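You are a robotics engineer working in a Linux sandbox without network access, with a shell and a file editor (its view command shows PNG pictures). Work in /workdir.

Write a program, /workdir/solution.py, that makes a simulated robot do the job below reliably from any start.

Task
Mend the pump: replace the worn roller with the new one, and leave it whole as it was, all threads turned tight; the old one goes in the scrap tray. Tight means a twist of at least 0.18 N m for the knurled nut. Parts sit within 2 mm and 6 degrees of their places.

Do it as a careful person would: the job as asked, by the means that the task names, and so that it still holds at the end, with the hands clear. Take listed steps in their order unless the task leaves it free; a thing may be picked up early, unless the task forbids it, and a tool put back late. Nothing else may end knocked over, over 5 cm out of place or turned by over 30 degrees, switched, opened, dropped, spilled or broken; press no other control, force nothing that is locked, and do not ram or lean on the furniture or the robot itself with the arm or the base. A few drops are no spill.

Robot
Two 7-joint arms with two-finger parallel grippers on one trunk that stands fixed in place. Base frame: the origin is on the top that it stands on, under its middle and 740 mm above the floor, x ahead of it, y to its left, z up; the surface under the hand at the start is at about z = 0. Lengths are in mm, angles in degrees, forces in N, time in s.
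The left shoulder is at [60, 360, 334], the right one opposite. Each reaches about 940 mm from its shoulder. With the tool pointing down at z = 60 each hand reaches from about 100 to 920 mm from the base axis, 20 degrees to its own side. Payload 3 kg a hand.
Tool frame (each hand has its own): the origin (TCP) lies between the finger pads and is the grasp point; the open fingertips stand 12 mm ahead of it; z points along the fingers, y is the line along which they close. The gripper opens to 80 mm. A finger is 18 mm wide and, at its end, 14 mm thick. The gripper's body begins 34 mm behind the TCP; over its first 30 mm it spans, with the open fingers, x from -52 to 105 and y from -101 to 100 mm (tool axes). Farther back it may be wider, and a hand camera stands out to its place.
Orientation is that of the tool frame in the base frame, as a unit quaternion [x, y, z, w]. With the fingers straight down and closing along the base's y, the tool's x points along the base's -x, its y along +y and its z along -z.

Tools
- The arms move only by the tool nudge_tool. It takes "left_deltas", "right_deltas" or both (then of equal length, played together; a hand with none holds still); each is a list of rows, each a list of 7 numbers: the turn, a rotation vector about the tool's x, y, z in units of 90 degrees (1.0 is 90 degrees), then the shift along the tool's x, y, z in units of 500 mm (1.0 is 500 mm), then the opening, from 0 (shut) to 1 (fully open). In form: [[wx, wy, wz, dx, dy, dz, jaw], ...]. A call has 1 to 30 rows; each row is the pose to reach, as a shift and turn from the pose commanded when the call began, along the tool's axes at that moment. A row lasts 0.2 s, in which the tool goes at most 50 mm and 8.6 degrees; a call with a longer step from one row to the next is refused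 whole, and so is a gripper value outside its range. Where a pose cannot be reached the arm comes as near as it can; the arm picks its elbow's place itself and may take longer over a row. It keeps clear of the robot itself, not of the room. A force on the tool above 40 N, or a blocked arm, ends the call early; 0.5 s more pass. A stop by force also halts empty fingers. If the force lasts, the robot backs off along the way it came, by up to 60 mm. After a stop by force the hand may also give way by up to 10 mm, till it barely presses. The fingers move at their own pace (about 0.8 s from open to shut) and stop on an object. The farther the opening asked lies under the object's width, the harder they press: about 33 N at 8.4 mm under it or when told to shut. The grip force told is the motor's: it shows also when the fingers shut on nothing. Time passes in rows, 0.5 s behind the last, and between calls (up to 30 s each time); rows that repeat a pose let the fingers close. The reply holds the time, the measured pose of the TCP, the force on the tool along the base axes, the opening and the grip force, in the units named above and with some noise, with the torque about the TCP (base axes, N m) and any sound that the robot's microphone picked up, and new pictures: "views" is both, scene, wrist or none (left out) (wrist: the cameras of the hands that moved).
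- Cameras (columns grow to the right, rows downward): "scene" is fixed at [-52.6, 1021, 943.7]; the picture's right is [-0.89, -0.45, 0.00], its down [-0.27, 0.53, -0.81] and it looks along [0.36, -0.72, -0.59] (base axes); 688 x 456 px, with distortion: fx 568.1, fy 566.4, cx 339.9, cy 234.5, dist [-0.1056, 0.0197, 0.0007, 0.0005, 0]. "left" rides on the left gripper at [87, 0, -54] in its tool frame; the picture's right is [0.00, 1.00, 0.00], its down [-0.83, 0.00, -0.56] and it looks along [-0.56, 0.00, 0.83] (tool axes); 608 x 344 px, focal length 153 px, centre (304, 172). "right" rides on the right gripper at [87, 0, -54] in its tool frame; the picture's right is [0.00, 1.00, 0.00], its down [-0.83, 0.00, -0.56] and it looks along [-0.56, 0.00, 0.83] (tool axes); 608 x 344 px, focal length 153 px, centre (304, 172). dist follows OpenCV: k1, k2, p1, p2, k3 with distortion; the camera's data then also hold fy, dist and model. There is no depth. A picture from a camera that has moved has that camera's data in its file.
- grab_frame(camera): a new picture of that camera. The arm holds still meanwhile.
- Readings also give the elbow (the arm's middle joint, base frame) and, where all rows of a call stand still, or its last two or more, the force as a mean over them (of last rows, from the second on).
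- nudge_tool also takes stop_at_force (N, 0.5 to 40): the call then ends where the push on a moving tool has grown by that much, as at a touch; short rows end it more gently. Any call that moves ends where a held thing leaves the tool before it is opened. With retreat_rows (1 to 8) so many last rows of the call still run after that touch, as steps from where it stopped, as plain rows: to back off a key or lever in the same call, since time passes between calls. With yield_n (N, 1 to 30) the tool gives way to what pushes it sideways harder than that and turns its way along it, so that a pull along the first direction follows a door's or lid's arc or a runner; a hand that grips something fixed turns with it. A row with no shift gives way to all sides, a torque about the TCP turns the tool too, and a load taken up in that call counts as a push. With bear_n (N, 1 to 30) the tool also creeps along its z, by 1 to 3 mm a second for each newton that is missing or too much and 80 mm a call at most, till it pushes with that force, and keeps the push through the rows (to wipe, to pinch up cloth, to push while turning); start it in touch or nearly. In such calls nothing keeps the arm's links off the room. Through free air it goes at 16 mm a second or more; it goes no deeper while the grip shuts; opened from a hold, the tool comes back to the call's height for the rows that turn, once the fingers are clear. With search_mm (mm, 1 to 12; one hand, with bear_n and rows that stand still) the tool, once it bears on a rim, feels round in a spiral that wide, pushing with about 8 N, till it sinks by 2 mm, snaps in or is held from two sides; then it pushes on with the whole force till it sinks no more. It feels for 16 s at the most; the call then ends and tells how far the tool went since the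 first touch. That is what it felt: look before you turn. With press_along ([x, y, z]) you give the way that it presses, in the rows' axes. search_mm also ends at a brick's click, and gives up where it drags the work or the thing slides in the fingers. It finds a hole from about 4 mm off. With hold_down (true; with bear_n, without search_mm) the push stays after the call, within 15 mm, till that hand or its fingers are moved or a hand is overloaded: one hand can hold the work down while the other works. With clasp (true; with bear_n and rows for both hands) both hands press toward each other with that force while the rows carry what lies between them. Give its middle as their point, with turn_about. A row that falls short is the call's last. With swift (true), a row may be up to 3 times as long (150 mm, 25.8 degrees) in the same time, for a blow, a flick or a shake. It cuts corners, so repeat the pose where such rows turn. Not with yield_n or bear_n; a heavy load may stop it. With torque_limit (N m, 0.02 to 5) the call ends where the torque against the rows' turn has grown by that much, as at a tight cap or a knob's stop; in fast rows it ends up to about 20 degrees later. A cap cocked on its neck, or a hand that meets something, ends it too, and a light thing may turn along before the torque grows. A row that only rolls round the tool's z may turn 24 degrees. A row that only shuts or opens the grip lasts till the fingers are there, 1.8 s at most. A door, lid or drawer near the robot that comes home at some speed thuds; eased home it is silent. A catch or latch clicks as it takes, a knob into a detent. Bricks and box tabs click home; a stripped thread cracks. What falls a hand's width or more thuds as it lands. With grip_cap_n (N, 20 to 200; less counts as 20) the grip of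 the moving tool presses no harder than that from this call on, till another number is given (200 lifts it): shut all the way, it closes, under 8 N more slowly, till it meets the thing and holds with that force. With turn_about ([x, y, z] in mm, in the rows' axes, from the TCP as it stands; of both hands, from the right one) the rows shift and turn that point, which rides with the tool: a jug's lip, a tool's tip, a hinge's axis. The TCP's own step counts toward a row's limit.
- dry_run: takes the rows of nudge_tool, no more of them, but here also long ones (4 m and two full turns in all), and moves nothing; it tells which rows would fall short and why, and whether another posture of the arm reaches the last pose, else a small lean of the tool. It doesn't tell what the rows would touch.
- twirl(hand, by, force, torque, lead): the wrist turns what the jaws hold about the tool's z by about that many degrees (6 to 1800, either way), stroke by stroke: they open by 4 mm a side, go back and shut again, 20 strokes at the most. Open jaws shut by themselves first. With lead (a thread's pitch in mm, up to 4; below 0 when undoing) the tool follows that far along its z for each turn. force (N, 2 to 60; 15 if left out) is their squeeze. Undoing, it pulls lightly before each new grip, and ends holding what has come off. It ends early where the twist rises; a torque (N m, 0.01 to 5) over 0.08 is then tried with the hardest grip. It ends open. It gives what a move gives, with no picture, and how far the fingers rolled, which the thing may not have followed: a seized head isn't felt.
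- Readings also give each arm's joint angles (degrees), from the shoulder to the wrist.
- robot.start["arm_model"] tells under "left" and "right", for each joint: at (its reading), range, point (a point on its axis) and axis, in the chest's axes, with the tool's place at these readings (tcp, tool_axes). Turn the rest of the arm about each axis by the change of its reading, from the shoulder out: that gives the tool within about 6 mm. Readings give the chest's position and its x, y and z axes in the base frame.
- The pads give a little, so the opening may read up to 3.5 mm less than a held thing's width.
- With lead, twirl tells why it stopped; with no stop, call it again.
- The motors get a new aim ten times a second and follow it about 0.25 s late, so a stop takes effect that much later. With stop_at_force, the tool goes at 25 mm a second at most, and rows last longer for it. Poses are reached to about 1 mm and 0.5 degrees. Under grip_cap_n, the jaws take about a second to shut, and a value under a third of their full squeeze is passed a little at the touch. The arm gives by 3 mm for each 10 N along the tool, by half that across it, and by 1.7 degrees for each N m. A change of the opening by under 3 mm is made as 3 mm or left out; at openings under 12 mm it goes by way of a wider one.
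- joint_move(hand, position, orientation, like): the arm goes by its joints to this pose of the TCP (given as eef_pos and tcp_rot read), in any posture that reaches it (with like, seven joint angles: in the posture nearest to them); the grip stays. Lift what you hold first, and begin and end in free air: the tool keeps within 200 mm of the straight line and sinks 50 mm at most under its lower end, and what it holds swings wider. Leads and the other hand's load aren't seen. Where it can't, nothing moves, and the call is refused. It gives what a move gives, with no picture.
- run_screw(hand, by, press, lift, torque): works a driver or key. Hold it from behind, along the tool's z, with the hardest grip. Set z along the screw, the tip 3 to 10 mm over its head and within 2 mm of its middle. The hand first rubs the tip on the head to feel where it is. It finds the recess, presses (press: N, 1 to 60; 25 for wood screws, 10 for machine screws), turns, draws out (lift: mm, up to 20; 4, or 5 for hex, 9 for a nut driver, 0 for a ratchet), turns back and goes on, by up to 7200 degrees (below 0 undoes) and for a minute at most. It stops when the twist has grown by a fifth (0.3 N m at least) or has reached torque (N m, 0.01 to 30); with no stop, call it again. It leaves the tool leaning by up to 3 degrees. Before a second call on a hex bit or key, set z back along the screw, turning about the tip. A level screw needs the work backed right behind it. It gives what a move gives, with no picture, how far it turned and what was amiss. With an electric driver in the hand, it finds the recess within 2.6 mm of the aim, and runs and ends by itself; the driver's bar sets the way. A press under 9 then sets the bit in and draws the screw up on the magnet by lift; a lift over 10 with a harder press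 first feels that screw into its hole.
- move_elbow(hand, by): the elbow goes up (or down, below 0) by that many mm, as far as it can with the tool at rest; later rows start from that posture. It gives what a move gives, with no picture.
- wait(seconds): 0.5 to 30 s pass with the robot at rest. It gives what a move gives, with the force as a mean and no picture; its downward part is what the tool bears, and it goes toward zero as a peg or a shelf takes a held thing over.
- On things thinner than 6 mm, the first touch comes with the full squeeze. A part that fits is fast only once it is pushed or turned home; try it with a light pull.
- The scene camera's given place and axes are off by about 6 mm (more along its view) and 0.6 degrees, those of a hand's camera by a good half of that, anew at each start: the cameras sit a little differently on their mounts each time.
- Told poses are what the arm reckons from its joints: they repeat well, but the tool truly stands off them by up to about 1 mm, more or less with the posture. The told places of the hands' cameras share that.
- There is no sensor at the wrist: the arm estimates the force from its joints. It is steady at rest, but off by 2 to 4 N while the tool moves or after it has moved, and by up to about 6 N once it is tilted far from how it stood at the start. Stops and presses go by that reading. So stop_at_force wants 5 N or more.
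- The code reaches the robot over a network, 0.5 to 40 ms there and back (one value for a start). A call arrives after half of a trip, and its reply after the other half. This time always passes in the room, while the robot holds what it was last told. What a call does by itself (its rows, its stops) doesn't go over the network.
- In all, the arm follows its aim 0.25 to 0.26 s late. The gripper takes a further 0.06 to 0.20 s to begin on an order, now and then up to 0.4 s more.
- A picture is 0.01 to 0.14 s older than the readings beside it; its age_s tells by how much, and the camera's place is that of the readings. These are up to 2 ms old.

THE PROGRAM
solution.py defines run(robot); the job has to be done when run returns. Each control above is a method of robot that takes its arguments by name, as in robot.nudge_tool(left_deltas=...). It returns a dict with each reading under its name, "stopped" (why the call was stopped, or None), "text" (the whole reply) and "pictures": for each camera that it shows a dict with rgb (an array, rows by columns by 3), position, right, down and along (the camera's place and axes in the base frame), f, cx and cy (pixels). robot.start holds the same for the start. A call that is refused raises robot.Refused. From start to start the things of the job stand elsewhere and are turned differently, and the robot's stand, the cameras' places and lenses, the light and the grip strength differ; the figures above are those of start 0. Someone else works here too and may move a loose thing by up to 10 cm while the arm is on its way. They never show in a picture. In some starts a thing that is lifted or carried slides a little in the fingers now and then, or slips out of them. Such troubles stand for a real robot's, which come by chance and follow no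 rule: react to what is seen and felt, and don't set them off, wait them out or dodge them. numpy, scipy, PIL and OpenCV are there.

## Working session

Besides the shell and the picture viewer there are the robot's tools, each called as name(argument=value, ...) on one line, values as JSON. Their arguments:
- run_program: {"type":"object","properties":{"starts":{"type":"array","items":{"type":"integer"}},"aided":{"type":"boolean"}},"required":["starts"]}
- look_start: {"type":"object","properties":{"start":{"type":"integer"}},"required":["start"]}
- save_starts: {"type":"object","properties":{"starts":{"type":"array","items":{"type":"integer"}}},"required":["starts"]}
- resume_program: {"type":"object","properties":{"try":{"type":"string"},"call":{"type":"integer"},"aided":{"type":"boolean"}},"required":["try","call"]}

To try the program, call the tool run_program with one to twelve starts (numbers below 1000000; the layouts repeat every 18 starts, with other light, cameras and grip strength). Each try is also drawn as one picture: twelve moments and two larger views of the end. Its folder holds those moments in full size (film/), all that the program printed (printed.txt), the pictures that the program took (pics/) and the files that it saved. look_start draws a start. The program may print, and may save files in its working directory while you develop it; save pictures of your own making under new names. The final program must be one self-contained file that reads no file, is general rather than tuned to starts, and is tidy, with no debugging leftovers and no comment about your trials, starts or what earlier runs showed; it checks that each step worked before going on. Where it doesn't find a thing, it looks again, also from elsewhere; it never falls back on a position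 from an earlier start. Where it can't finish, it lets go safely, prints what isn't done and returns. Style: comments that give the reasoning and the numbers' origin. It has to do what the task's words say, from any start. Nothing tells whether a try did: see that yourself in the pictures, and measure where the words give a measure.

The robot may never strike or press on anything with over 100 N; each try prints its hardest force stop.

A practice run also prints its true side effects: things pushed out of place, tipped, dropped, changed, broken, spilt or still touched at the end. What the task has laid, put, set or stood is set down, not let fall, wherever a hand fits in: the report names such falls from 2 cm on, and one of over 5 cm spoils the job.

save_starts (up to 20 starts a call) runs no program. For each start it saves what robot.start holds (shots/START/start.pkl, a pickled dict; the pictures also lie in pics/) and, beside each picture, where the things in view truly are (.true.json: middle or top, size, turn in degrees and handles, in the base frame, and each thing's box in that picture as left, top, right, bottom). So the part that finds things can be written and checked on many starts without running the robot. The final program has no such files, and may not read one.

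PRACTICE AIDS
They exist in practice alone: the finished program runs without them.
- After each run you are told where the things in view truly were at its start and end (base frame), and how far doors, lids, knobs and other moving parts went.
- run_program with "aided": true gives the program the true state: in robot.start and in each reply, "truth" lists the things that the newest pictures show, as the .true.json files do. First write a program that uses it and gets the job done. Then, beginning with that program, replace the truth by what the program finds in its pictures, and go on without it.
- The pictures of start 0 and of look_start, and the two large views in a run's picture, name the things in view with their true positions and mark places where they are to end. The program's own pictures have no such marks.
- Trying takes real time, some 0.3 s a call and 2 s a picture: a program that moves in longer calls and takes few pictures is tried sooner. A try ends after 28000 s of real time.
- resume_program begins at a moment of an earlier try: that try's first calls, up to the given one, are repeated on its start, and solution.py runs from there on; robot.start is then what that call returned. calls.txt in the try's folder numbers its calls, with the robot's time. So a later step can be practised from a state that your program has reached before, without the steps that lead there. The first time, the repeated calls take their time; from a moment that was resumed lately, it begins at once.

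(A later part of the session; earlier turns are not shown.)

```bash
cd /workdir && cat src/60_arm.py
```

```text
# ---------------------------------------------------------------------- arms

class Trouble(Exception):
    """A step could not be done."""


class Slipped(Trouble):
    """The part in the fingers is gone."""


# From the robot's arm model: the links' lengths, the angles by which their offsets bend them,
# and the wrist's place behind the TCP and beside the tool's axis.
SHOULDER_Z, UPPER_ARM, FOREARM, UPPER_BEND, FORE_BEND = 334.0, 326.6, 392.8, 14.63, 12.13
WRIST_BACK, WRIST_ASIDE = 207.0, 88.0
# With the tool pointing down the elbow meets its stops at 300 and 807 mm from the shoulder. The last
# joint turns 164 degrees either way from its middle at -45. Plans leave some of both unused.
NEAR, FAR = 315.0, 785.0
ROLL_MIDDLE, ROLL_RANGE = -45.0, 135.0
SQUEEZE = 50.0      # N; the parts are all metal or solid plastic


def wrist(tool):
    return tool((0, 0, -WRIST_BACK))


def lean_of(tool):
    return 180 - tool.tilt


class Arm:
    """One arm: its latest readings, and moves to poses of the base frame."""

    def __init__(self, robot, side):
        self.robot, self.side = robot, side
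        self.sign = 1 if side == "left" else -1
        self.shoulder = np.array([60.0, 360.0 * self.sign, 0.0])
        self.mount = Mount()
        self.load = None
        self.read(robot.start)
        self.opening = min(self.gap, 80.0)

    def read(self, reply):
        side = self.side
        self.pose = Pose(reply[f"{side}_eef_pos"], Rotation.from_quat(reply[f"{side}_tcp_rot"]).as_matrix())
        self.gap = reply[f"{side}_finger_gap"]
        self.joints = reply[f"{side}_joint angles"]

    def call(self, tool, **arguments):
        reply = getattr(self.robot, tool)(**arguments)
        self.read(reply)
        if self.load is not None and ("left the tool" in (reply["stopped"] or "") or not self.holds(self.load)):
            raise Slipped(f"the {self.load.name} slipped out of the fingers")
        return reply

    def holds(self, part):
        # The pads give by up to 3.5 mm.
        return -4.5 < self.gap - part.width < 3

    def look(self):
        picture = self.robot.grab_frame(camera=self.side)["pictures"][self.side]
        return View(picture, self.mount, self.pose, self.gap)

    # ------------------------------------------------------------- reach

    def polar(self, point):
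        return heading(point - self.shoulder), flat_distance(point, self.shoulder)

    def margin(self, *points):
        """How far inside the arm's reach the worst of the points lies."""
        return min(min(radius - NEAR, FAR - radius) for _, radius in map(self.polar, points))

    def within_reach(self, tool):
        """The pose moved toward or away from the shoulder as far as needed, and kept off the other one."""
        azimuth, radius = self.polar(wrist(tool))
        farthest = WRIST_ASIDE + np.sqrt((FAR - WRIST_ASIDE) ** 2 - (wrist(tool)[2] - SHOULDER_Z) ** 2)
        out = turn("z", azimuth)[:, 0]
        point = tool.p + (np.clip(radius, NEAR, farthest) - radius) * out
        while flat_distance(point, self.shoulder * (1, -1, 1)) < 250:
            point = point - 10 * out
        return Pose(point, tool.R)

    def roll(self, tool):
        """How far from its middle the last joint would stand with the tool at this pose."""
        return wrap(self.sign * (hand_yaw(tool) - self.polar(tool.p)[0]) - ROLL_MIDDLE)

    def easy_yaw(self, point):
        return self.polar(point)[0] + self.sign * ROLL_MIDDLE

    def strain(self, tool):
        """A cost for planning: a few points for a roll of the wrist, many beyond the arm's range."""
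        roll = abs(self.roll(tool))
        return roll / 20 + 100 * (roll > ROLL_RANGE) + 3 * max(-self.margin(wrist(tool)), 0)

    def posture(self, tool):
        """The joint angles for a pose with the elbow straight up, where it is clear of everything."""
        azimuth, radius = self.polar(wrist(tool))
        out, up = radius - WRIST_ASIDE, wrist(tool)[2] - SHOULDER_Z
        span = np.hypot(out, up)

        def corner(a, b, opposite):
            return np.degrees(np.arccos(np.clip((a * a + b * b - opposite ** 2) / (2 * a * b), -1, 1)))

        shoulder = heading((up, out)) - corner(UPPER_ARM, span, FOREARM) - UPPER_BEND
        elbow = 180 + UPPER_BEND + FORE_BEND - corner(UPPER_ARM, FOREARM, span)
        return [-self.sign * azimuth, shoulder, 0, elbow, 0, 180 - shoulder - elbow, self.roll(tool) + ROLL_MIDDLE]

    # ------------------------------------------------------------- moves

    def path(self, goal, step):
        """Poses up to the goal: round the shoulder, and turning the way that the last joint allows."""
        start = self.pose
        (azimuth, radius), (last_azimuth, last_radius) = self.polar(start.p), self.polar(goal.p)
        swing, stretch, rise = last_azimuth - azimuth, last_radius - radius, goal.p[2] - start.p[2]
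        spin = wrap(hand_yaw(goal) - hand_yaw(start))
        roll = self.joints[6] - ROLL_MIDDLE + self.sign * (spin - swing)
        spin += self.sign * (wrap(roll) - roll)
        lean = Rotation.from_matrix(start.R.T @ turn("z", -spin) @ goal.R).as_rotvec()
        length = np.linalg.norm([np.radians(swing) * max(radius, last_radius), stretch, rise])
        count = int(max(length / step, (abs(spin) + np.degrees(np.linalg.norm(lean))) / 8)) + 1
        return [Pose(self.shoulder + turn("z", azimuth + t * swing) @ (radius + t * stretch, 0, start.p[2] + t * rise),
                     turn("z", t * spin) @ start.R @ Rotation.from_rotvec(t * lean).as_matrix())
                for t in np.arange(1, count + 1) / count]

    def nudge(self, steps, **options):
        """One call of nudge_tool, from rows of a turn in degrees and a shift in mm."""
        rows = [[*np.divide(spin, 90), *np.divide(shift, 500), self.opening / 80] for spin, shift in steps]
        return self.call("nudge_tool", views="none", **{f"{self.side}_deltas": np.array(rows).tolist()}, **options)

    def play(self, poses, **options):
        """Runs through the poses, from the measured one on. Tells whether a force stopped it."""
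        base = self.pose
        for first in range(0, len(poses), 30):
            steps = [base.inverse() @ pose for pose in poses[first:first + 30]]
            reply = self.nudge([(Rotation.from_matrix(s.R).as_rotvec(degrees=True), s.p) for s in steps], **options)
            if reply["stopped"]:
                return True
            if "out of reach" in reply["text"]:
                break
            base = base @ steps[-1]
        return False

    def is_at(self, goal, mm, degrees):
        return np.linalg.norm(self.pose.p - goal.p) < mm and angle_between(self.pose, goal) < degrees

    def move(self, goal, step=45.0):
        """A short move through free air."""
        for _ in range(3):
            if self.play(self.path(goal, step) + [goal]):
                raise Trouble(f"the {self.side} hand met something on its way")
            if self.is_at(goal, 6, 3):
                return
            self.call("move_elbow", hand=self.side, by=300)
        raise Trouble(f"the {self.side} arm does not reach {np.round(goal.p)}")

    def swing(self, goal):
        """A long move. It goes by the joints, since long turns by rows swing the elbow aside."""
        try:
            reply = self.call("joint_move", hand=self.side, position=goal.p.tolist(),
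                              orientation=Rotation.from_matrix(goal.R).as_quat().tolist(),
                              like=[float(angle) for angle in self.posture(goal)])
        except self.robot.Refused:
            return self.move(goal)
        if reply["stopped"]:
            raise Trouble(f"the {self.side} arm met something on its way")

    def circle(self, azimuth):
        """Goes round the shoulder to an azimuth: over the leaflet, and well under the shelf on the wall."""
        start = self.polar(self.pose.p)[0]
        for angle in np.linspace(start, azimuth, int(abs(azimuth - start) / 60) + 2)[1:]:
            point = self.shoulder + turn("z", angle) @ (460, 0, 380)
            self.swing(hand_pose(point, self.easy_yaw(point)))

    def park(self, work):
        """Turns the shoulder's narrow back to the work, which leaves the other arm the most room."""
        self.circle(self.sign * np.clip(self.sign * heading(self.shoulder - work) % 360, 90, 155))

    def settle(self, goal, mm=0.8):
        """Takes out the last millimetre by which the arm misses a pose."""
        for _ in range(3):
            if self.is_at(goal, mm, mm):
                return
            self.play([goal, goal])

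    def feel(self, goal, step=5.0, force=8.0):
        """A slow move that ends at a touch. Tells whether there was one."""
        return self.play(self.path(goal, step), stop_at_force=force)

    def twist(self, degrees, pitch, **options):
        """Turns a hand with this pitch about the upright through its TCP. Tells why that stopped, if it did."""
        axis = hand_pose((0, 0, 0), 0, pitch).R[2]
        count = int(abs(degrees) / (8 if pitch else 18)) + 1
        return self.nudge([(axis * degrees * (i + 1) / count, np.zeros(3)) for i in range(count)], **options)["stopped"]

    def set_fingers(self, opening):
        self.load, self.opening = None, opening
        self.play([self.pose] * 2, grip_cap_n=SQUEEZE)
```

```bash
cd /workdir && sed -n 1,420p src/70_job.py
```

```text
# ------------------------------------------------------------------- the job

HOVER = 180.0       # a part hangs up to 25 mm under the TCP, and the nuts' tops are at 135
CARRY = 215.0       # a move by the joints may sink by 50
HIGH = 330.0        # the leaflet is 265 tall
TIGHT = 0.25        # N m; 0.18 is asked for, and the fingers slip on the knurl at about 0.35
THREAD, PITCH = 6.0, 1.0    # mm from a nut's seat to the end of its thread, and for each turn
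# Places to look down from, for the left arm; the right one takes their mirror images.
LOOKOUTS = ((420, 200), (420, -130), (330, 40), (430, 420), (300, -250))


class Job:
    def __init__(self, robot):
        self.arms = [Arm(robot, "left"), Arm(robot, "right")]
        self.scene = Scene()

    # -------------------------------------------------------- getting about

    def rise(self, height):
        arm = self.arm
        if arm.pose.p[2] < HOVER - 20:
            arm.move(at_height(arm.pose, HOVER), step=25)
        if arm.pose.p[2] < height - 5:
            arm.move(arm.within_reach(at_height(arm.pose, height)))

    def travel(self, goal):
        """Goes up, across over everything, and down to a pose that is itself in free air."""
        arm = self.arm
        if flat_distance(arm.pose.p, goal.p) > 30 or angle_between(arm.pose, goal) > 20:
            obstacles = self.scene.obstacles()
            clear = all(clearance(at_height(tool, CARRY), arm.opening, obstacles[obstacles[:, 2] > 140]) > 15
                        for tool in arm.path(goal, 45)[:-1])
            height = CARRY if clear else HIGH
            self.rise(height)
            arm.swing(arm.within_reach(at_height(goal, max(goal.p[2], height))))
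        if not arm.is_at(goal, 3, 1.5):
            arm.move(goal, step=30)

    def park(self):
        self.rise(HIGH)
        self.arm.park(self.scene.pump.pose.p)

    def best_arm(self, *points, keep=10.0):
        """The present arm if it has that margin at all the points, else the better one."""
        return max(self.arms, key=lambda arm: min(arm.margin(*points), keep + 1) + 5 * (arm is self.arm))

    def use(self, arm):
        """Goes on with this arm."""
        if arm is not self.arm:
            self.park()
            self.arm = arm
            arm.circle(0)
            self.scene.map_table(next(self.lookouts()))
        if not arm.mount.known:
            self.calibrate()

    # ------------------------------------------------------------ looking

    def observe(self):
        view = self.arm.look()
        return view, self.scene.update(view)

    def lookouts(self):
        """Yields views of the table from high up, one place after another."""
        for x, y in LOOKOUTS:
            self.rise(HIGH)
            self.arm.swing(hand_pose((x, y * self.arm.sign, HIGH), 0, 34))
            view = self.arm.look()
            view.tints()
            self.scene.update(view)
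            yield view

    def survey(self):
        """Finds pump, tray and new roller, and maps the free table from at least three places."""
        scene, idle = self.scene, self.arms[1]
        idle.circle(75 * idle.sign)
        views = []
        for view in self.lookouts():
            views.append(view)
            scene.track(scene.new, view)
            missing = [thing.name for thing in (scene.pump, scene.tray, scene.new) if thing.pose is None]
            if len(views) >= 3 and not missing:
                break
        else:
            raise Trouble("not found: " + ", ".join(missing))
        for view in views:
            scene.map_table(view)

    def calibrate(self):
        """Finds how the hand camera truly sits, from five views round the pump."""
        arm, pump = self.arm, self.scene.pump
        for _ in range(3):
            views = []
            for z, spin in ((260, 90), (170, 90), (170, 30), (170, -30), (170, -90)):
                point = arm.within_reach(hand_pose(pump.pose.p + z * UP, 0)).p
                self.travel(hand_pose(point, arm.easy_yaw(point) + spin))
                views.append(self.observe()[0])
            pose, share = fit(views, pump.solids, at_height(pump.pose, 0), STANDING, (), (8, 6, 4, 3, 2, 2), arm.mount)
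            if share > 0.7:
                pump.pose, arm.mount.known = pose, True
                return
            arm.mount.error[:] = 0
            self.find(pump)
        raise Trouble("the views of the pump do not agree")

    def find(self, thing):
        """Looks for a thing that is not where it was, from high up."""
        if not any(self.scene.track(thing, view) for view in self.lookouts()):
            raise Trouble(f"the {thing.name} is nowhere to be seen")

    def approach(self, thing, goal):
        """Goes over a pose that was planned for a thing. Returns the view from there, unless the thing has moved."""
        before = thing.pose
        self.travel(at_height(goal, HOVER))
        view, seen = self.observe()
        if thing not in seen and not self.scene.track(thing, view):
            self.find(thing)
        elif flat_distance(thing.pose.p, before.p) < 8 and angle_between(thing.pose, before) < 8:
            return view
        return None

    def over_pump(self, plan):
        """Goes over the pose that `plan` gives on the pump, till a view from there finds the pump in place."""
        for _ in range(5):
            view = self.approach(self.scene.pump, plan())
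            if view:
                return view
        raise Trouble("the pump does not stay in one place")

    # ------------------------------------------------------- taking hold

    def place_of(self, part):
        return self.scene.pump.pose @ part.seat

    def lean_for(self, part):
        """The hand's pitch on a part: none, but on a nut out of reach enough to bring the wrist back into it."""
        if part not in self.scene.nuts:
            return 0.0
        radius = self.arm.polar(self.place_of(part).p)[1]
        excess = radius - np.clip(radius, NEAR, FAR)
        # Each degree moves the wrist by 2.3 mm at the ends of a stroke; from 15 on the camera would meet the pump.
        return 0.0 if abs(excess) < 5 else float(-np.sign(excess) * np.clip(abs(excess) / 2.3, 5, 15))

    def turns_at_pump(self, part):
        """The hand's yaws on a part, in its own frame, that the wrist can take at the part's place."""
        yaws = np.arange(90, 450, part.period or 180)
        rolls = [abs(self.arm.roll(self.place_of(part) @ part.grasp(yaw))) for yaw in yaws]
        return [yaw for roll, yaw in sorted(zip(rolls, yaws)) if roll < ROLL_RANGE]

    def close_on(self, part, grasp):
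        """Comes down round a part and shuts the fingers. Tells whether it is held."""
        arm = self.arm
        arm.settle(at_height(grasp, arm.pose.p[2]))
        if not arm.feel(grasp) and arm.is_at(grasp, 5, 3):
            arm.settle(grasp)
            arm.set_fingers(0)
            if arm.holds(part):
                return True
            arm.set_fingers(part.opening)
        arm.move(raised(arm.pose, 40), step=15)
        return False

    def note_held(self, part, pose):
        """Notes that the part, which stood at this pose, is now in the middle between the pads."""
        held = self.arm.pose.inverse() @ pose
        held.p[1] -= held((0, 0, part.grip))[1]
        self.arm.load, part.held, part.arm = part, held, self.arm
        self.scene.set_mounted(part, False)

    def take_off(self, part, lift=0.0):
        """Takes a part from its place on the pump and draws it off its pins or studs."""
        arm = self.arm
        for _ in range(3):
            arm.set_fingers(part.opening)
            yaw = self.turns_at_pump(part)[0]
            self.over_pump(lambda: self.place_of(part) @ part.grasp(yaw))
            place = raised(self.place_of(part), lift)
            if self.close_on(part, place @ part.grasp(yaw)):
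                self.note_held(part, place)
                if arm.feel(at_height(arm.pose, part.entry + part.grip + 5), force=30):
                    raise Trouble(f"the {part.name} sticks on the pump")
                return
        raise Trouble(f"the {part.name} could not be gripped")

    def plan_grasp(self, part):
        """The best pose to take a loose part: with room for the hand, and held as it is needed on the pump."""
        obstacles, fitting, lean = self.scene.obstacles(part), self.turns_at_pump(part), self.lean_for(part)
        best, most = None, -np.inf
        for pitch in (lean, 15, -15, 30):
            for yaw in np.arange(90, 450, part.period or 15):
                tool = part.pose @ part.grasp(yaw, pitch)
                room = clearance(tool, part.opening, obstacles)
                merit = (min(room, 20) - self.arm.strain(tool) - 50 * (pitch != lean)
                         - 30 * (part.period > 0 and yaw not in fitting))
                if room > 1 and merit > most:
                    best, most = tool, merit
        if best is None:
            raise Trouble(f"there is no room for the hand round the {part.name}")
        return best

    def pick_up(self, part, target):
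        """Takes a loose part, if possible with an arm that also reaches the target."""
        for _ in range(6):
            arm = part.arm or self.best_arm(part.pose.p, target)
            if arm.margin(part.pose.p) < -10:
                arm = self.best_arm(part.pose.p)
            self.use(arm)
            arm.set_fingers(part.opening)
            if not self.approach(part, self.plan_grasp(part)):
                continue
            grasp, before = self.plan_grasp(part), part.pose
            self.travel(at_height(grasp, HOVER))
            # A last look with the fingertips just over it.
            if arm.feel(raised(grasp, 40), step=10) or not self.scene.track(part, arm.look()):
                continue
            if flat_distance(part.pose.p, before.p) < 8 and self.close_on(part, part.pose @ before.inverse() @ grasp):
                self.note_held(part, part.pose)
                arm.move(raised(arm.pose, 30), step=10)
                return
        raise Trouble(f"the {part.name} could not be picked up")

    def measure_hold(self, part, view):
        """Finds how the part sits in the fingers. The pads fix its y; it may slide or swing between them."""
        pose, share = fit([view.from_tool()], part.solids, part.held, (2, 0.3, 1, 0.5, 2, 4 if part.period else 0))
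        if share >= part.trust:
            part.held = pose
        return share >= part.trust

    def bring(self, part, target, well_held=lambda: True):
        """Gets a part into the hand of an arm that reaches the target, by way of the table if need be."""
        for _ in range(4):
            if part.held is None:
                self.pick_up(part, target)
            arm = self.best_arm(target, keep=-10)
            if arm is self.arm and well_held():
                return
            self.set_aside(part, arm, target)
        raise Trouble(f"the {part.name} could not be brought to its place")

    # ------------------------------------------------------ putting down

    def tool_for(self, part, point, spin):
        """The tool's pose with the held part upright at a point, and the wrist rolled by `spin` from its middle."""
        hold = part.held.inverse()
        return Pose.level(*point, self.arm.easy_yaw(point) + spin - hand_yaw(hold)) @ hold

    def free_spot(self, part, taker, near, avoid):
        """The tool's pose at the nearest place on the table with room for the part and the hand."""
        scene, obstacles = self.scene, self.scene.obstacles(part)
        points = [p for p in FLOOR[::2, ::2][scene.free[::2, ::2]]
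                  if min(self.arm.margin(p), taker.margin(p)) > 40 and all(flat_distance(p, a) > 60 for a in avoid)]
        back = scene.pump.pose.inverse(), scene.tray.pose.inverse()
        best, most = None, 5.0
        for point in sorted(points, key=lambda p: flat_distance(p, near)):
            if any(np.all(np.abs(b(point)[:2]) < half) for b, half in zip(back, ((130, 100), (90, 75)))):
                continue
            for spin in (0, 30, -30, 60, -60, 90, -90):
                tool = self.tool_for(part, point, spin)
                room = clearance(tool, part.opening, obstacles, part)
                if room > 30:
                    return tool
                if room > most:
                    best, most = tool, room
        if best is None:
            raise Trouble(f"no room on the table for the {part.name}")
        return best

    def lay_down(self, part, goal):
        """Lowers the held part until it bears, and lets go. Tells whether it bore at the expected height."""
        arm = self.arm
        arm.move(at_height(goal, HOVER))
        if arm.feel(raised(goal, 10), step=10) or not arm.feel(raised(goal, -15), step=2, force=6):
            arm.move(raised(arm.pose, 30), step=15)
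            return False
        part.pose = goal @ part.held
        self.release(part)
        return True

    def release(self, part):
        self.arm.set_fingers(part.opening)
        part.held = None
        self.arm.move(raised(self.arm.pose, 35), step=12)

    def set_aside(self, part, taker, near):
        """Stands the held part on a free piece of table, where the arm `taker` can fetch it."""
        scene, avoid = self.scene, []
        for _ in range(6):
            spot = self.free_spot(part, taker, near, avoid)
            place = spot @ part.held
            self.travel(at_height(spot, HOVER))
            view, _ = self.observe()
            self.measure_hold(part, view)
            spot = place @ part.held.inverse()
            # Someone may have put something there since the table was mapped.
            shown, bare = scene.table_in(view)
            under = (np.abs(spot.inverse()(FLOOR)[..., :2]) < np.add(part.half, (15, 30))).all(2)
            if ((under & shown & ~bare).sum() <= 2 and clearance(spot, part.opening, scene.obstacles(part), part) > 3
                    and self.lay_down(part, spot)):
                part.arm = taker
                return
            avoid.append(spot.p)
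        raise Trouble(f"the {part.name} could not be set down")

    def plan_scrap(self, part):
        """The tool's pose for standing a roller in the tray: near its middle, with room for the hand."""
        tray, obstacles = self.scene.tray, self.scene.obstacles(part)
        points = tray.pose([(x, y, TRAY_FLOOR) for x in (-20, 0, 20) for y in (-8, 0, 8)])
        return max((self.tool_for(part, point, spin) for point in points for spin in range(-120, 121, 15)),
                   key=lambda tool: min(clearance(tool, part.opening, obstacles), 14) - self.arm.strain(tool) / 2
                   - flat_distance(tool.p, tray.pose.p) / 10)

    def scrap(self, part):
        tray = self.scene.tray
        for _ in range(6):
            self.bring(part, tray.pose.p)
            view = self.approach(tray, self.plan_scrap(part))
            if view:
                self.measure_hold(part, view)
                goal = self.plan_scrap(part)
                self.travel(at_height(goal, HOVER))
                if self.lay_down(part, goal):
                    return
        raise Trouble(f"the {part.name} could not be stood in the tray")

    # ----------------------------------------------------------- fitting

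    def plan_fit(self, part):
        """The tool's pose with the held part at its place; turned as it was, if the wrist allows."""
        place, hold = self.place_of(part), part.held.inverse()
        if part in self.scene.nuts:
            return self.tool_for(part, place.p, self.stroke(part)[0])
        if not part.period:
            # The fingers pass between the two good rollers and the hose only when they close along x.
            return min((place @ Pose.level(0, 0, 0, yaw - hand_yaw(hold)) @ hold for yaw in (90, 270)),
                       key=self.arm.strain)
        tools = [place @ Pose.level(0, 0, 0, spin) @ hold for spin in range(0, 360, part.period)]
        return tools[0] if abs(self.arm.roll(tools[0])) < ROLL_RANGE + 10 else min(tools, key=self.arm.strain)

    def put_on(self, part, lift):
        """Threads the part onto its pins or studs, down to about `lift` mm over its seat."""
        for attempt in range(5):
            self.bring(part, self.place_of(part).p,
                       lambda: abs(lean_of(self.plan_fit(part)) - abs(self.lean_for(part))) < 6)
            arm = self.arm
            view = self.over_pump(lambda: self.plan_fit(part))
            self.measure_hold(part, view)
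            goal = self.plan_fit(part)
            entry = raised(goal, part.entry - part.seat.p[2])
            arm.move(raised(entry, 6), step=15)
            arm.settle(raised(entry, 6), 0.35)
            arm.feel(raised(goal, -4), step=2)
            if arm.pose.p[2] > goal.p[2] + lift + 2.2 and attempt:
                arm.play([arm.pose] * 3, bear_n=10, search_mm=4)
            if arm.pose.p[2] <= goal.p[2] + lift + 2.2:
                self.release(part)
                self.scene.set_mounted(part, True)
                return
            arm.feel(at_height(arm.pose, entry.p[2] + 8), force=30)
        raise Trouble(f"the {part.name} does not go onto the pump")

    def lift_of(self, part):
        """How far over its seat a mounted part is, as a view from above shows it; infinite if it is not there."""
        scene = self.scene
        view = self.over_pump(lambda: self.arm.pose)
        scene.set_mounted(part, False)
        others = [(scene.pump.solids, scene.pump.pose)]
        scene.set_mounted(part, True)
        guesses = [raised(self.place_of(part), z) for z in (0, 3, 6)]
        pose, share = best_fit(view, part.solids, guesses, (0.2, 0.2, 10, 0, 0, 0), others)
        return pose.p[2] - self.place_of(part).p[2] if share >= part.trust else np.inf

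    def install(self, part, lift=0.0):
        """Puts a part on, and sees that it has come down to `lift` mm over its seat."""
        for _ in range(3):
            self.put_on(part, lift)
            found = self.lift_of(part)
            if found < lift + 1.7:
                return
            self.take_off(part, min(found, lift + 5))
        raise Trouble(f"the {part.name} does not sit down in its place")

    # -------------------------------------------------------------- nuts

    def stroke(self, nut):
        """The middle of the wrist's strokes on a nut, as a roll, and their length in degrees.

        A leaning hand has to keep its lean pointing at the shoulder, or near that.
        """
        return (-self.arm.sign * ROLL_MIDDLE, 100.0) if self.lean_for(nut) else (0.0, 160.0)

    def nut_grasp(self, nut, way, lift):
        """The tool's pose at the start of a stroke that way (1 undoes), on a nut `lift` mm over its seat."""
        point = self.place_of(nut).p + (nut.grip + np.clip(lift, 0, THREAD)) * UP
        middle, length = self.stroke(nut)
        return hand_pose(point, self.arm.easy_yaw(point) + middle - way * length / 2, self.lean_for(nut))

    def grip_nut(self, nut, way, lift):
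        for _ in range(3):
            self.arm.set_fingers(nut.opening)
            self.over_pump(lambda: self.nut_grasp(nut, way, lift))
            if self.close_on(nut, self.nut_grasp(nut, way, lift)):
                return
        raise Trouble(f"{nut.name} could not be gripped")

    def regrip(self, nut, way, lift):
        """Opens the fingers, takes the wrist back to the start of its stroke and shuts them again."""
        arm, start = self.arm, self.nut_grasp(nut, way, lift)
        arm.set_fingers(nut.width + 11)
        stopped = arm.twist(wrap(hand_yaw(start) - hand_yaw(arm.pose)), self.lean_for(nut))
        arm.settle(start, 1.0)
        arm.set_fingers(0)
        if stopped or not arm.holds(nut):
            raise Trouble(f"the fingers lost {nut.name}")

    def unscrew(self, nut):
        """Undoes a nut and ends holding it."""
        arm, length = self.arm, self.stroke(nut)[1]
```

```bash
cd /workdir && sed -n 420,510p src/70_job.py; cat src/50_scene.py
```

```text
        arm, length = self.arm, self.stroke(nut)[1]
        self.grip_nut(nut, 1, 0)
        for lift in PITCH * np.arange(length / 360, 2 * THREAD, length / 360):
            if arm.twist(length, self.lean_for(nut)):
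                raise Trouble(f"{nut.name} does not turn")
            # A pull of 8 N tells whether it is off, and does not lift the pump.
            if lift > THREAD + 0.3:
                start = arm.pose
                if not arm.feel(raised(start, 6), step=1):
                    self.note_held(nut, Pose(arm.pose.p - nut.grip * UP))
                    arm.feel(raised(start, 16), force=15)
                    return
                arm.play([start] * 2)
            self.regrip(nut, 1, lift)
        raise Trouble(f"{nut.name} does not come off")

    def tighten(self, nut, lift):
        """Runs down a nut that sits `lift` mm over its seat, and turns it tight."""
        arm, length, stops = self.arm, self.stroke(nut)[1], 0
        self.grip_nut(nut, -1, lift)
        for _ in range(int(lift / PITCH * 360 / length) + 25):
            before = hand_yaw(arm.pose)
            stopped = arm.twist(-length, self.lean_for(nut), torque_limit=TIGHT)
            lift -= PITCH * wrap(before - hand_yaw(arm.pose)) / 360
            # The arm's own friction can feign a stop, so only three in a row at the seat count.
            stops = stops + 1 if stopped and lift < 0.2 else 0
            self.regrip(nut, -1, lift)
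            if stops == 3:
                # A new grip can turn the nut back a little, so the last turn goes on till the fingers slip.
                arm.twist(-80, self.lean_for(nut))
                break
        self.release(nut)
        if stops < 3:
            raise Trouble(f"{nut.name} does not get tight")

    def screw_on(self, nut):
        self.install(nut, THREAD)
        lift = THREAD
        for _ in range(3):
            self.tighten(nut, lift)
            lift = self.lift_of(nut)
            if lift < 1.2:
                return
            lift = min(lift, THREAD)
        raise Trouble(f"{nut.name} does not come down to the bridge")

    # --------------------------------------------------------- the whole

    def mend(self):
        scene = self.scene
        self.survey()
        places = [self.place_of(nut).p for nut in scene.nuts]
        arm = self.best_arm(*places, scene.new.pose.p, scene.tray.pose.p, keep=60)
        self.use(arm if arm.margin(*places) > 20 else self.best_arm(scene.pump.pose.p, keep=200))
        for arm in self.arms:
            if arm is not self.arm:
                arm.park(scene.pump.pose.p)
        for nut in scene.nuts:
            self.use(self.best_arm(self.place_of(nut).p))
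            self.unscrew(nut)
            self.set_aside(nut, self.arm, self.place_of(nut).p)
        for part in (scene.bridge, scene.plate):
            self.use(self.best_arm(self.place_of(part).p))
            self.take_off(part)
            self.set_aside(part, self.arm, self.place_of(part).p)
        place = self.place_of(scene.worn).p
        arm = self.best_arm(place, scene.tray.pose.p, keep=0)
        self.use(arm if arm.margin(place) > 0 else self.best_arm(place))
        self.take_off(scene.worn)
        self.scrap(scene.worn)
        for part in (scene.new, scene.plate, scene.bridge):
            self.install(part)
        for nut in scene.nuts:
            self.screw_on(nut)
        self.park()


def run(robot):
    job = Job(robot)
    try:
        job.mend()
    except Trouble as trouble:
        print("Not done:", trouble)


# ---------------------------------------------------------------- the things

class Thing:
    """Something on the table, and how it is recognised.

    `marks` lists its telltale patches: colour test, area in mm², and the patch's middle in the
    thing's frame. `period` is the turn after which it looks the same again (0: it is round).
    `trust` is the share of its outline that has to be found.
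    """

    def __init__(self, name, shape, marks, period, trust):
        self.name, self.shape, self.marks, self.period, self.trust = name, shape, marks, period, trust
        self.solids = shape()
        self.pose = None

    def follow(self, view, others, spread):
        """Refits it where it was last seen. Tells whether it is still there."""
        pose, share = fit([view], self.solids, self.pose, spread, others)
        if share >= self.trust:
            self.pose = pose
        return share >= self.trust

    def search(self, view, others, spread, alone=False):
        """Looks for it all over a view. Tells whether it was found."""
        results = []
        for looks, area, mark in self.marks:
            for point in patches(view, looks, area, mark[2], others, alone):
                turns = [turn("z", yaw) for yaw in range(0, self.period or 1, 8)]
                guesses = [Pose(point - R @ mark, R) for R in turns]
                results.append(best_fit(view, self.solids, guesses, spread, others))
        results = [r for r in results if r[1] >= self.trust and shown_share(view, self.solids, r[0], others) > 0.4]
        if results:
            pose = max(results, key=lambda result: result[1])[0]
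            # Of the turns that look alike, keep the one nearest to how it stood.
            if self.period and self.pose is not None:
                spin = self.pose.yaw - pose.yaw
                pose = pose @ Pose.level(0, 0, 0, spin - wrap(spin, self.period))
            self.pose = pose
        return bool(results)


class Part(Thing):
    """A loose part of the pump.

    It is held `grip` mm over its foot, where it is `width` wide, and taken with the fingers
    `opening` apart. `half` is half its footprint, across and along the line of closing.
    Its foot belongs at `seat` on the pump, and is threaded onto its pins or studs at `entry`.
    """

    def __init__(self, name, shape, marks, period, trust, grip, width, opening, half, seat, entry):
        super().__init__(name, shape, marks, period, trust)
        self.grip, self.width, self.opening, self.half = grip, width, opening, half
        self.seat, self.entry = Pose(seat), entry
        self.mounted = True
        self.held = None        # its pose in the tool frame while it is in the fingers
        self.arm = None         # the arm that it was set down for

    @property
    def spread(self):
        return LEVEL if self.period else ROUND

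    def grasp(self, yaw=90.0, pitch=0.0):
        """The tool's pose in the part's frame. At 90 the fingers close along the part's x."""
        return hand_pose((0, 0, self.grip), yaw, pitch)


def make_parts():
    nuts = [Part(f"knurled nut {i + 1}", nut_shape, [(is_black, 550, (0, 0, 12))], 0, 0.55,
                 grip=14, width=25, opening=42, half=(13, 13), seat=(x, 0, 117), entry=STUD_TOP)
            for i, x in enumerate((-STUD_X, STUD_X))]
    bridge = Part("bridge", bridge_shape, [(is_brass, 600, (0, 0, 18))], 180, 0.55,
                  grip=22, width=27.5, opening=45, half=(15, 78), seat=(0, 0, 109), entry=STUD_TOP)
    plate = Part("roller plate", plate_shape, [(is_red, 2000, (0, 0, 5))], 120, 0.55,
                 grip=22, width=15, opening=32, half=(32, 32), seat=(0, 0, 102), entry=PIN_TOP)
    # The rollers are held at their very top: any lower, the gripper's body would meet the studs.
    roller = dict(grip=25, width=20.5, opening=35, half=(11, 11), seat=(*PINS[0], 76), entry=PIN_TOP)
    worn = Part("worn roller", worn_roller_shape, [(is_brown, 450, (0, 0, 15))], 0, 0.55, **roller)
    new = Part("new roller", roller_shape, [(is_white, 450, (0, 0, 18))], 0, 0.65, **roller)
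    new.mounted = False
    return nuts, bridge, plate, worn, new


# The pump stands level, but the arm's own errors make it seem a little raised or tilted.
STANDING = (30, 30, 1.5, 0.3, 0.3, 20)
CELL = 10
FLOOR = grid(0, 700, -600, 600, CELL)


class Scene:
    """Where everything is, and which of the table is free."""

    def __init__(self):
        self.nuts, self.bridge, self.plate, self.worn, self.new = make_parts()
        self.parts = [*self.nuts, self.bridge, self.plate, self.worn, self.new]
        self.pump = Thing("pump", pump_shape, [(is_brass, 600, (0, 0, 128)), (is_blue, 2500, (0, 28, 85))], 360, 0.6)
        self.tray = Thing("scrap tray", tray_shape, [(is_red, 10800, (0, 0, 20))], 180, 0.6)
        self.free = np.zeros(FLOOR.shape[:2], bool)
        self.set_mounted(self.worn, True)

    def set_mounted(self, part, mounted):
        """Notes that a part has come off the pump or gone onto it."""
        part.mounted = mounted
        self.pump.solids = pump_shape() + [s for p in self.parts if p.mounted for s in p.shape(*p.seat.p)]

    def standing(self):
        """The things that stand on the table by themselves, as far as they have been found."""
        loose = [part for part in self.parts if not part.mounted and part.held is None]
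        return [thing for thing in (self.pump, self.tray, *loose) if thing.pose is not None]

    def others(self, view, but=None):
        """The (shape, pose) of all that may hide a thing in a view. The open tray hides next to nothing."""
        things = [(t.solids, t.pose) for t in self.standing() if t not in (but, self.tray)]
        return things + [(p.solids, view.tool @ p.held) for p in self.parts if p.held is not None and p is not but]

    def track(self, thing, view):
        """Finds a thing in a view: where it was, or else wherever it has been moved to."""
        others = self.others(view, thing)
        spread = STANDING if thing is self.pump else LEVEL if thing.period else ROUND
        if thing.pose is not None and thing.follow(view, others, spread):
            return True
        return thing.search(view, others, spread, alone=thing is self.new)

    def update(self, view):
        """Keeps up with the two big things, as far as a view shows the place where they were."""
        seen = []
        for thing in (self.pump, self.tray):
            if thing.pose is None or shown_share(view, thing.solids, thing.pose, self.others(view, thing)) > 0.4:
                seen += [thing] if self.track(thing, view) else []
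        return seen

    def table_in(self, view):
        """Which floor cells a view shows at all, and which of them as bare table."""
        points = FLOOR.reshape(-1, 3)
        shown = view.sees(points, self.others(view))
        table = cv2.medianBlur(is_table(*view.tints()).astype(np.uint8), 5)
        columns, rows = np.round(view.project(points[shown])).astype(int).T
        bare = np.zeros(len(points), bool)
        bare[shown] = table[rows, columns] > 0
        return shown.reshape(self.free.shape), bare.reshape(self.free.shape)

    def map_table(self, view):
        """Adds what a view from high up shows as table, or as taken by a known thing, to the free cells."""
        known = self.table_in(view)[1].astype(np.uint8)
        for thing in self.standing():
            outlines = [thing.pose(lifted(s.xy, 0)) for s in thing.solids if s.planes is not None]
            cells = np.round((np.vstack(outlines) - FLOOR[0, 0])[:, 1::-1] / CELL).astype(np.int32)
            taken = cv2.fillConvexPoly(np.zeros_like(known), cv2.convexHull(cells), 1)
            known |= cv2.dilate(taken, np.ones((7, 7)))
        self.free |= cv2.morphologyEx(known, cv2.MORPH_OPEN, np.ones((3, 3))) > 0

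    def obstacles(self, but=None):
        """Points on top of everything that the hand has to keep off."""
        points = []
        for thing in self.standing():
            if thing is not but:
                points += [thing.pose(solid.rim()) for solid in thing.solids]
        # What was never seen as table is taken to rise steeply, more so than the leaning leaflet does.
        taken = cv2.morphologyEx((~self.free).astype(np.uint8), cv2.MORPH_OPEN, np.ones((3, 3)))
        depth = CELL * cv2.distanceTransform(taken, cv2.DIST_L2, 3)
        edge = (depth > 0) & (depth < 130)
        points.append(np.c_[FLOOR[edge][:, :2], 2.0 * depth[edge]])
        # The camera post and the arms' pedestals.
        for x, y, radius in ((0, 0, 50), (60, 360, 105), (60, -360, 105)):
            points += [lifted(ring([(x, y)], radius, 10)[0], z) for z in (60, 200)]
        return np.vstack(points)


def clearance(tool, opening, obstacles, load=None):
    """The least distance between the hand, come along its own z to this pose, and the obstacles.

    The hand is a few boxes (x0, x1, y0, y1, front) that reach back without end: fingertips,
    knuckles, body, cable, camera, wrist. Heights are known best, so room ahead counts threefold.
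    """
    half = opening / 2
    boxes = [(-10, 10, -half - 15, half + 15, 12), (-11, 11, -half - 28, half + 28, -10), (-30, 30, -102, 102, -34),
             (-52, 0, -40, 40, -45), (0, 106, -20, 20, -38), (-90, 90, -90, 90, -105)]
    if load is not None:
        boxes.append((-load.half[0], load.half[0], -load.half[1], load.half[1], load.grip))
    near = obstacles[np.abs(obstacles[:, :2] - tool.p[:2]).max(1) < 240]
    x, y, z = tool.inverse()(near).T
    return min(np.max([x0 - x, x - x1, y0 - y, y - y1, 3 * (z - front)], 0).min(initial=99.0)
               for x0, x1, y0, y1, front in boxes)
```

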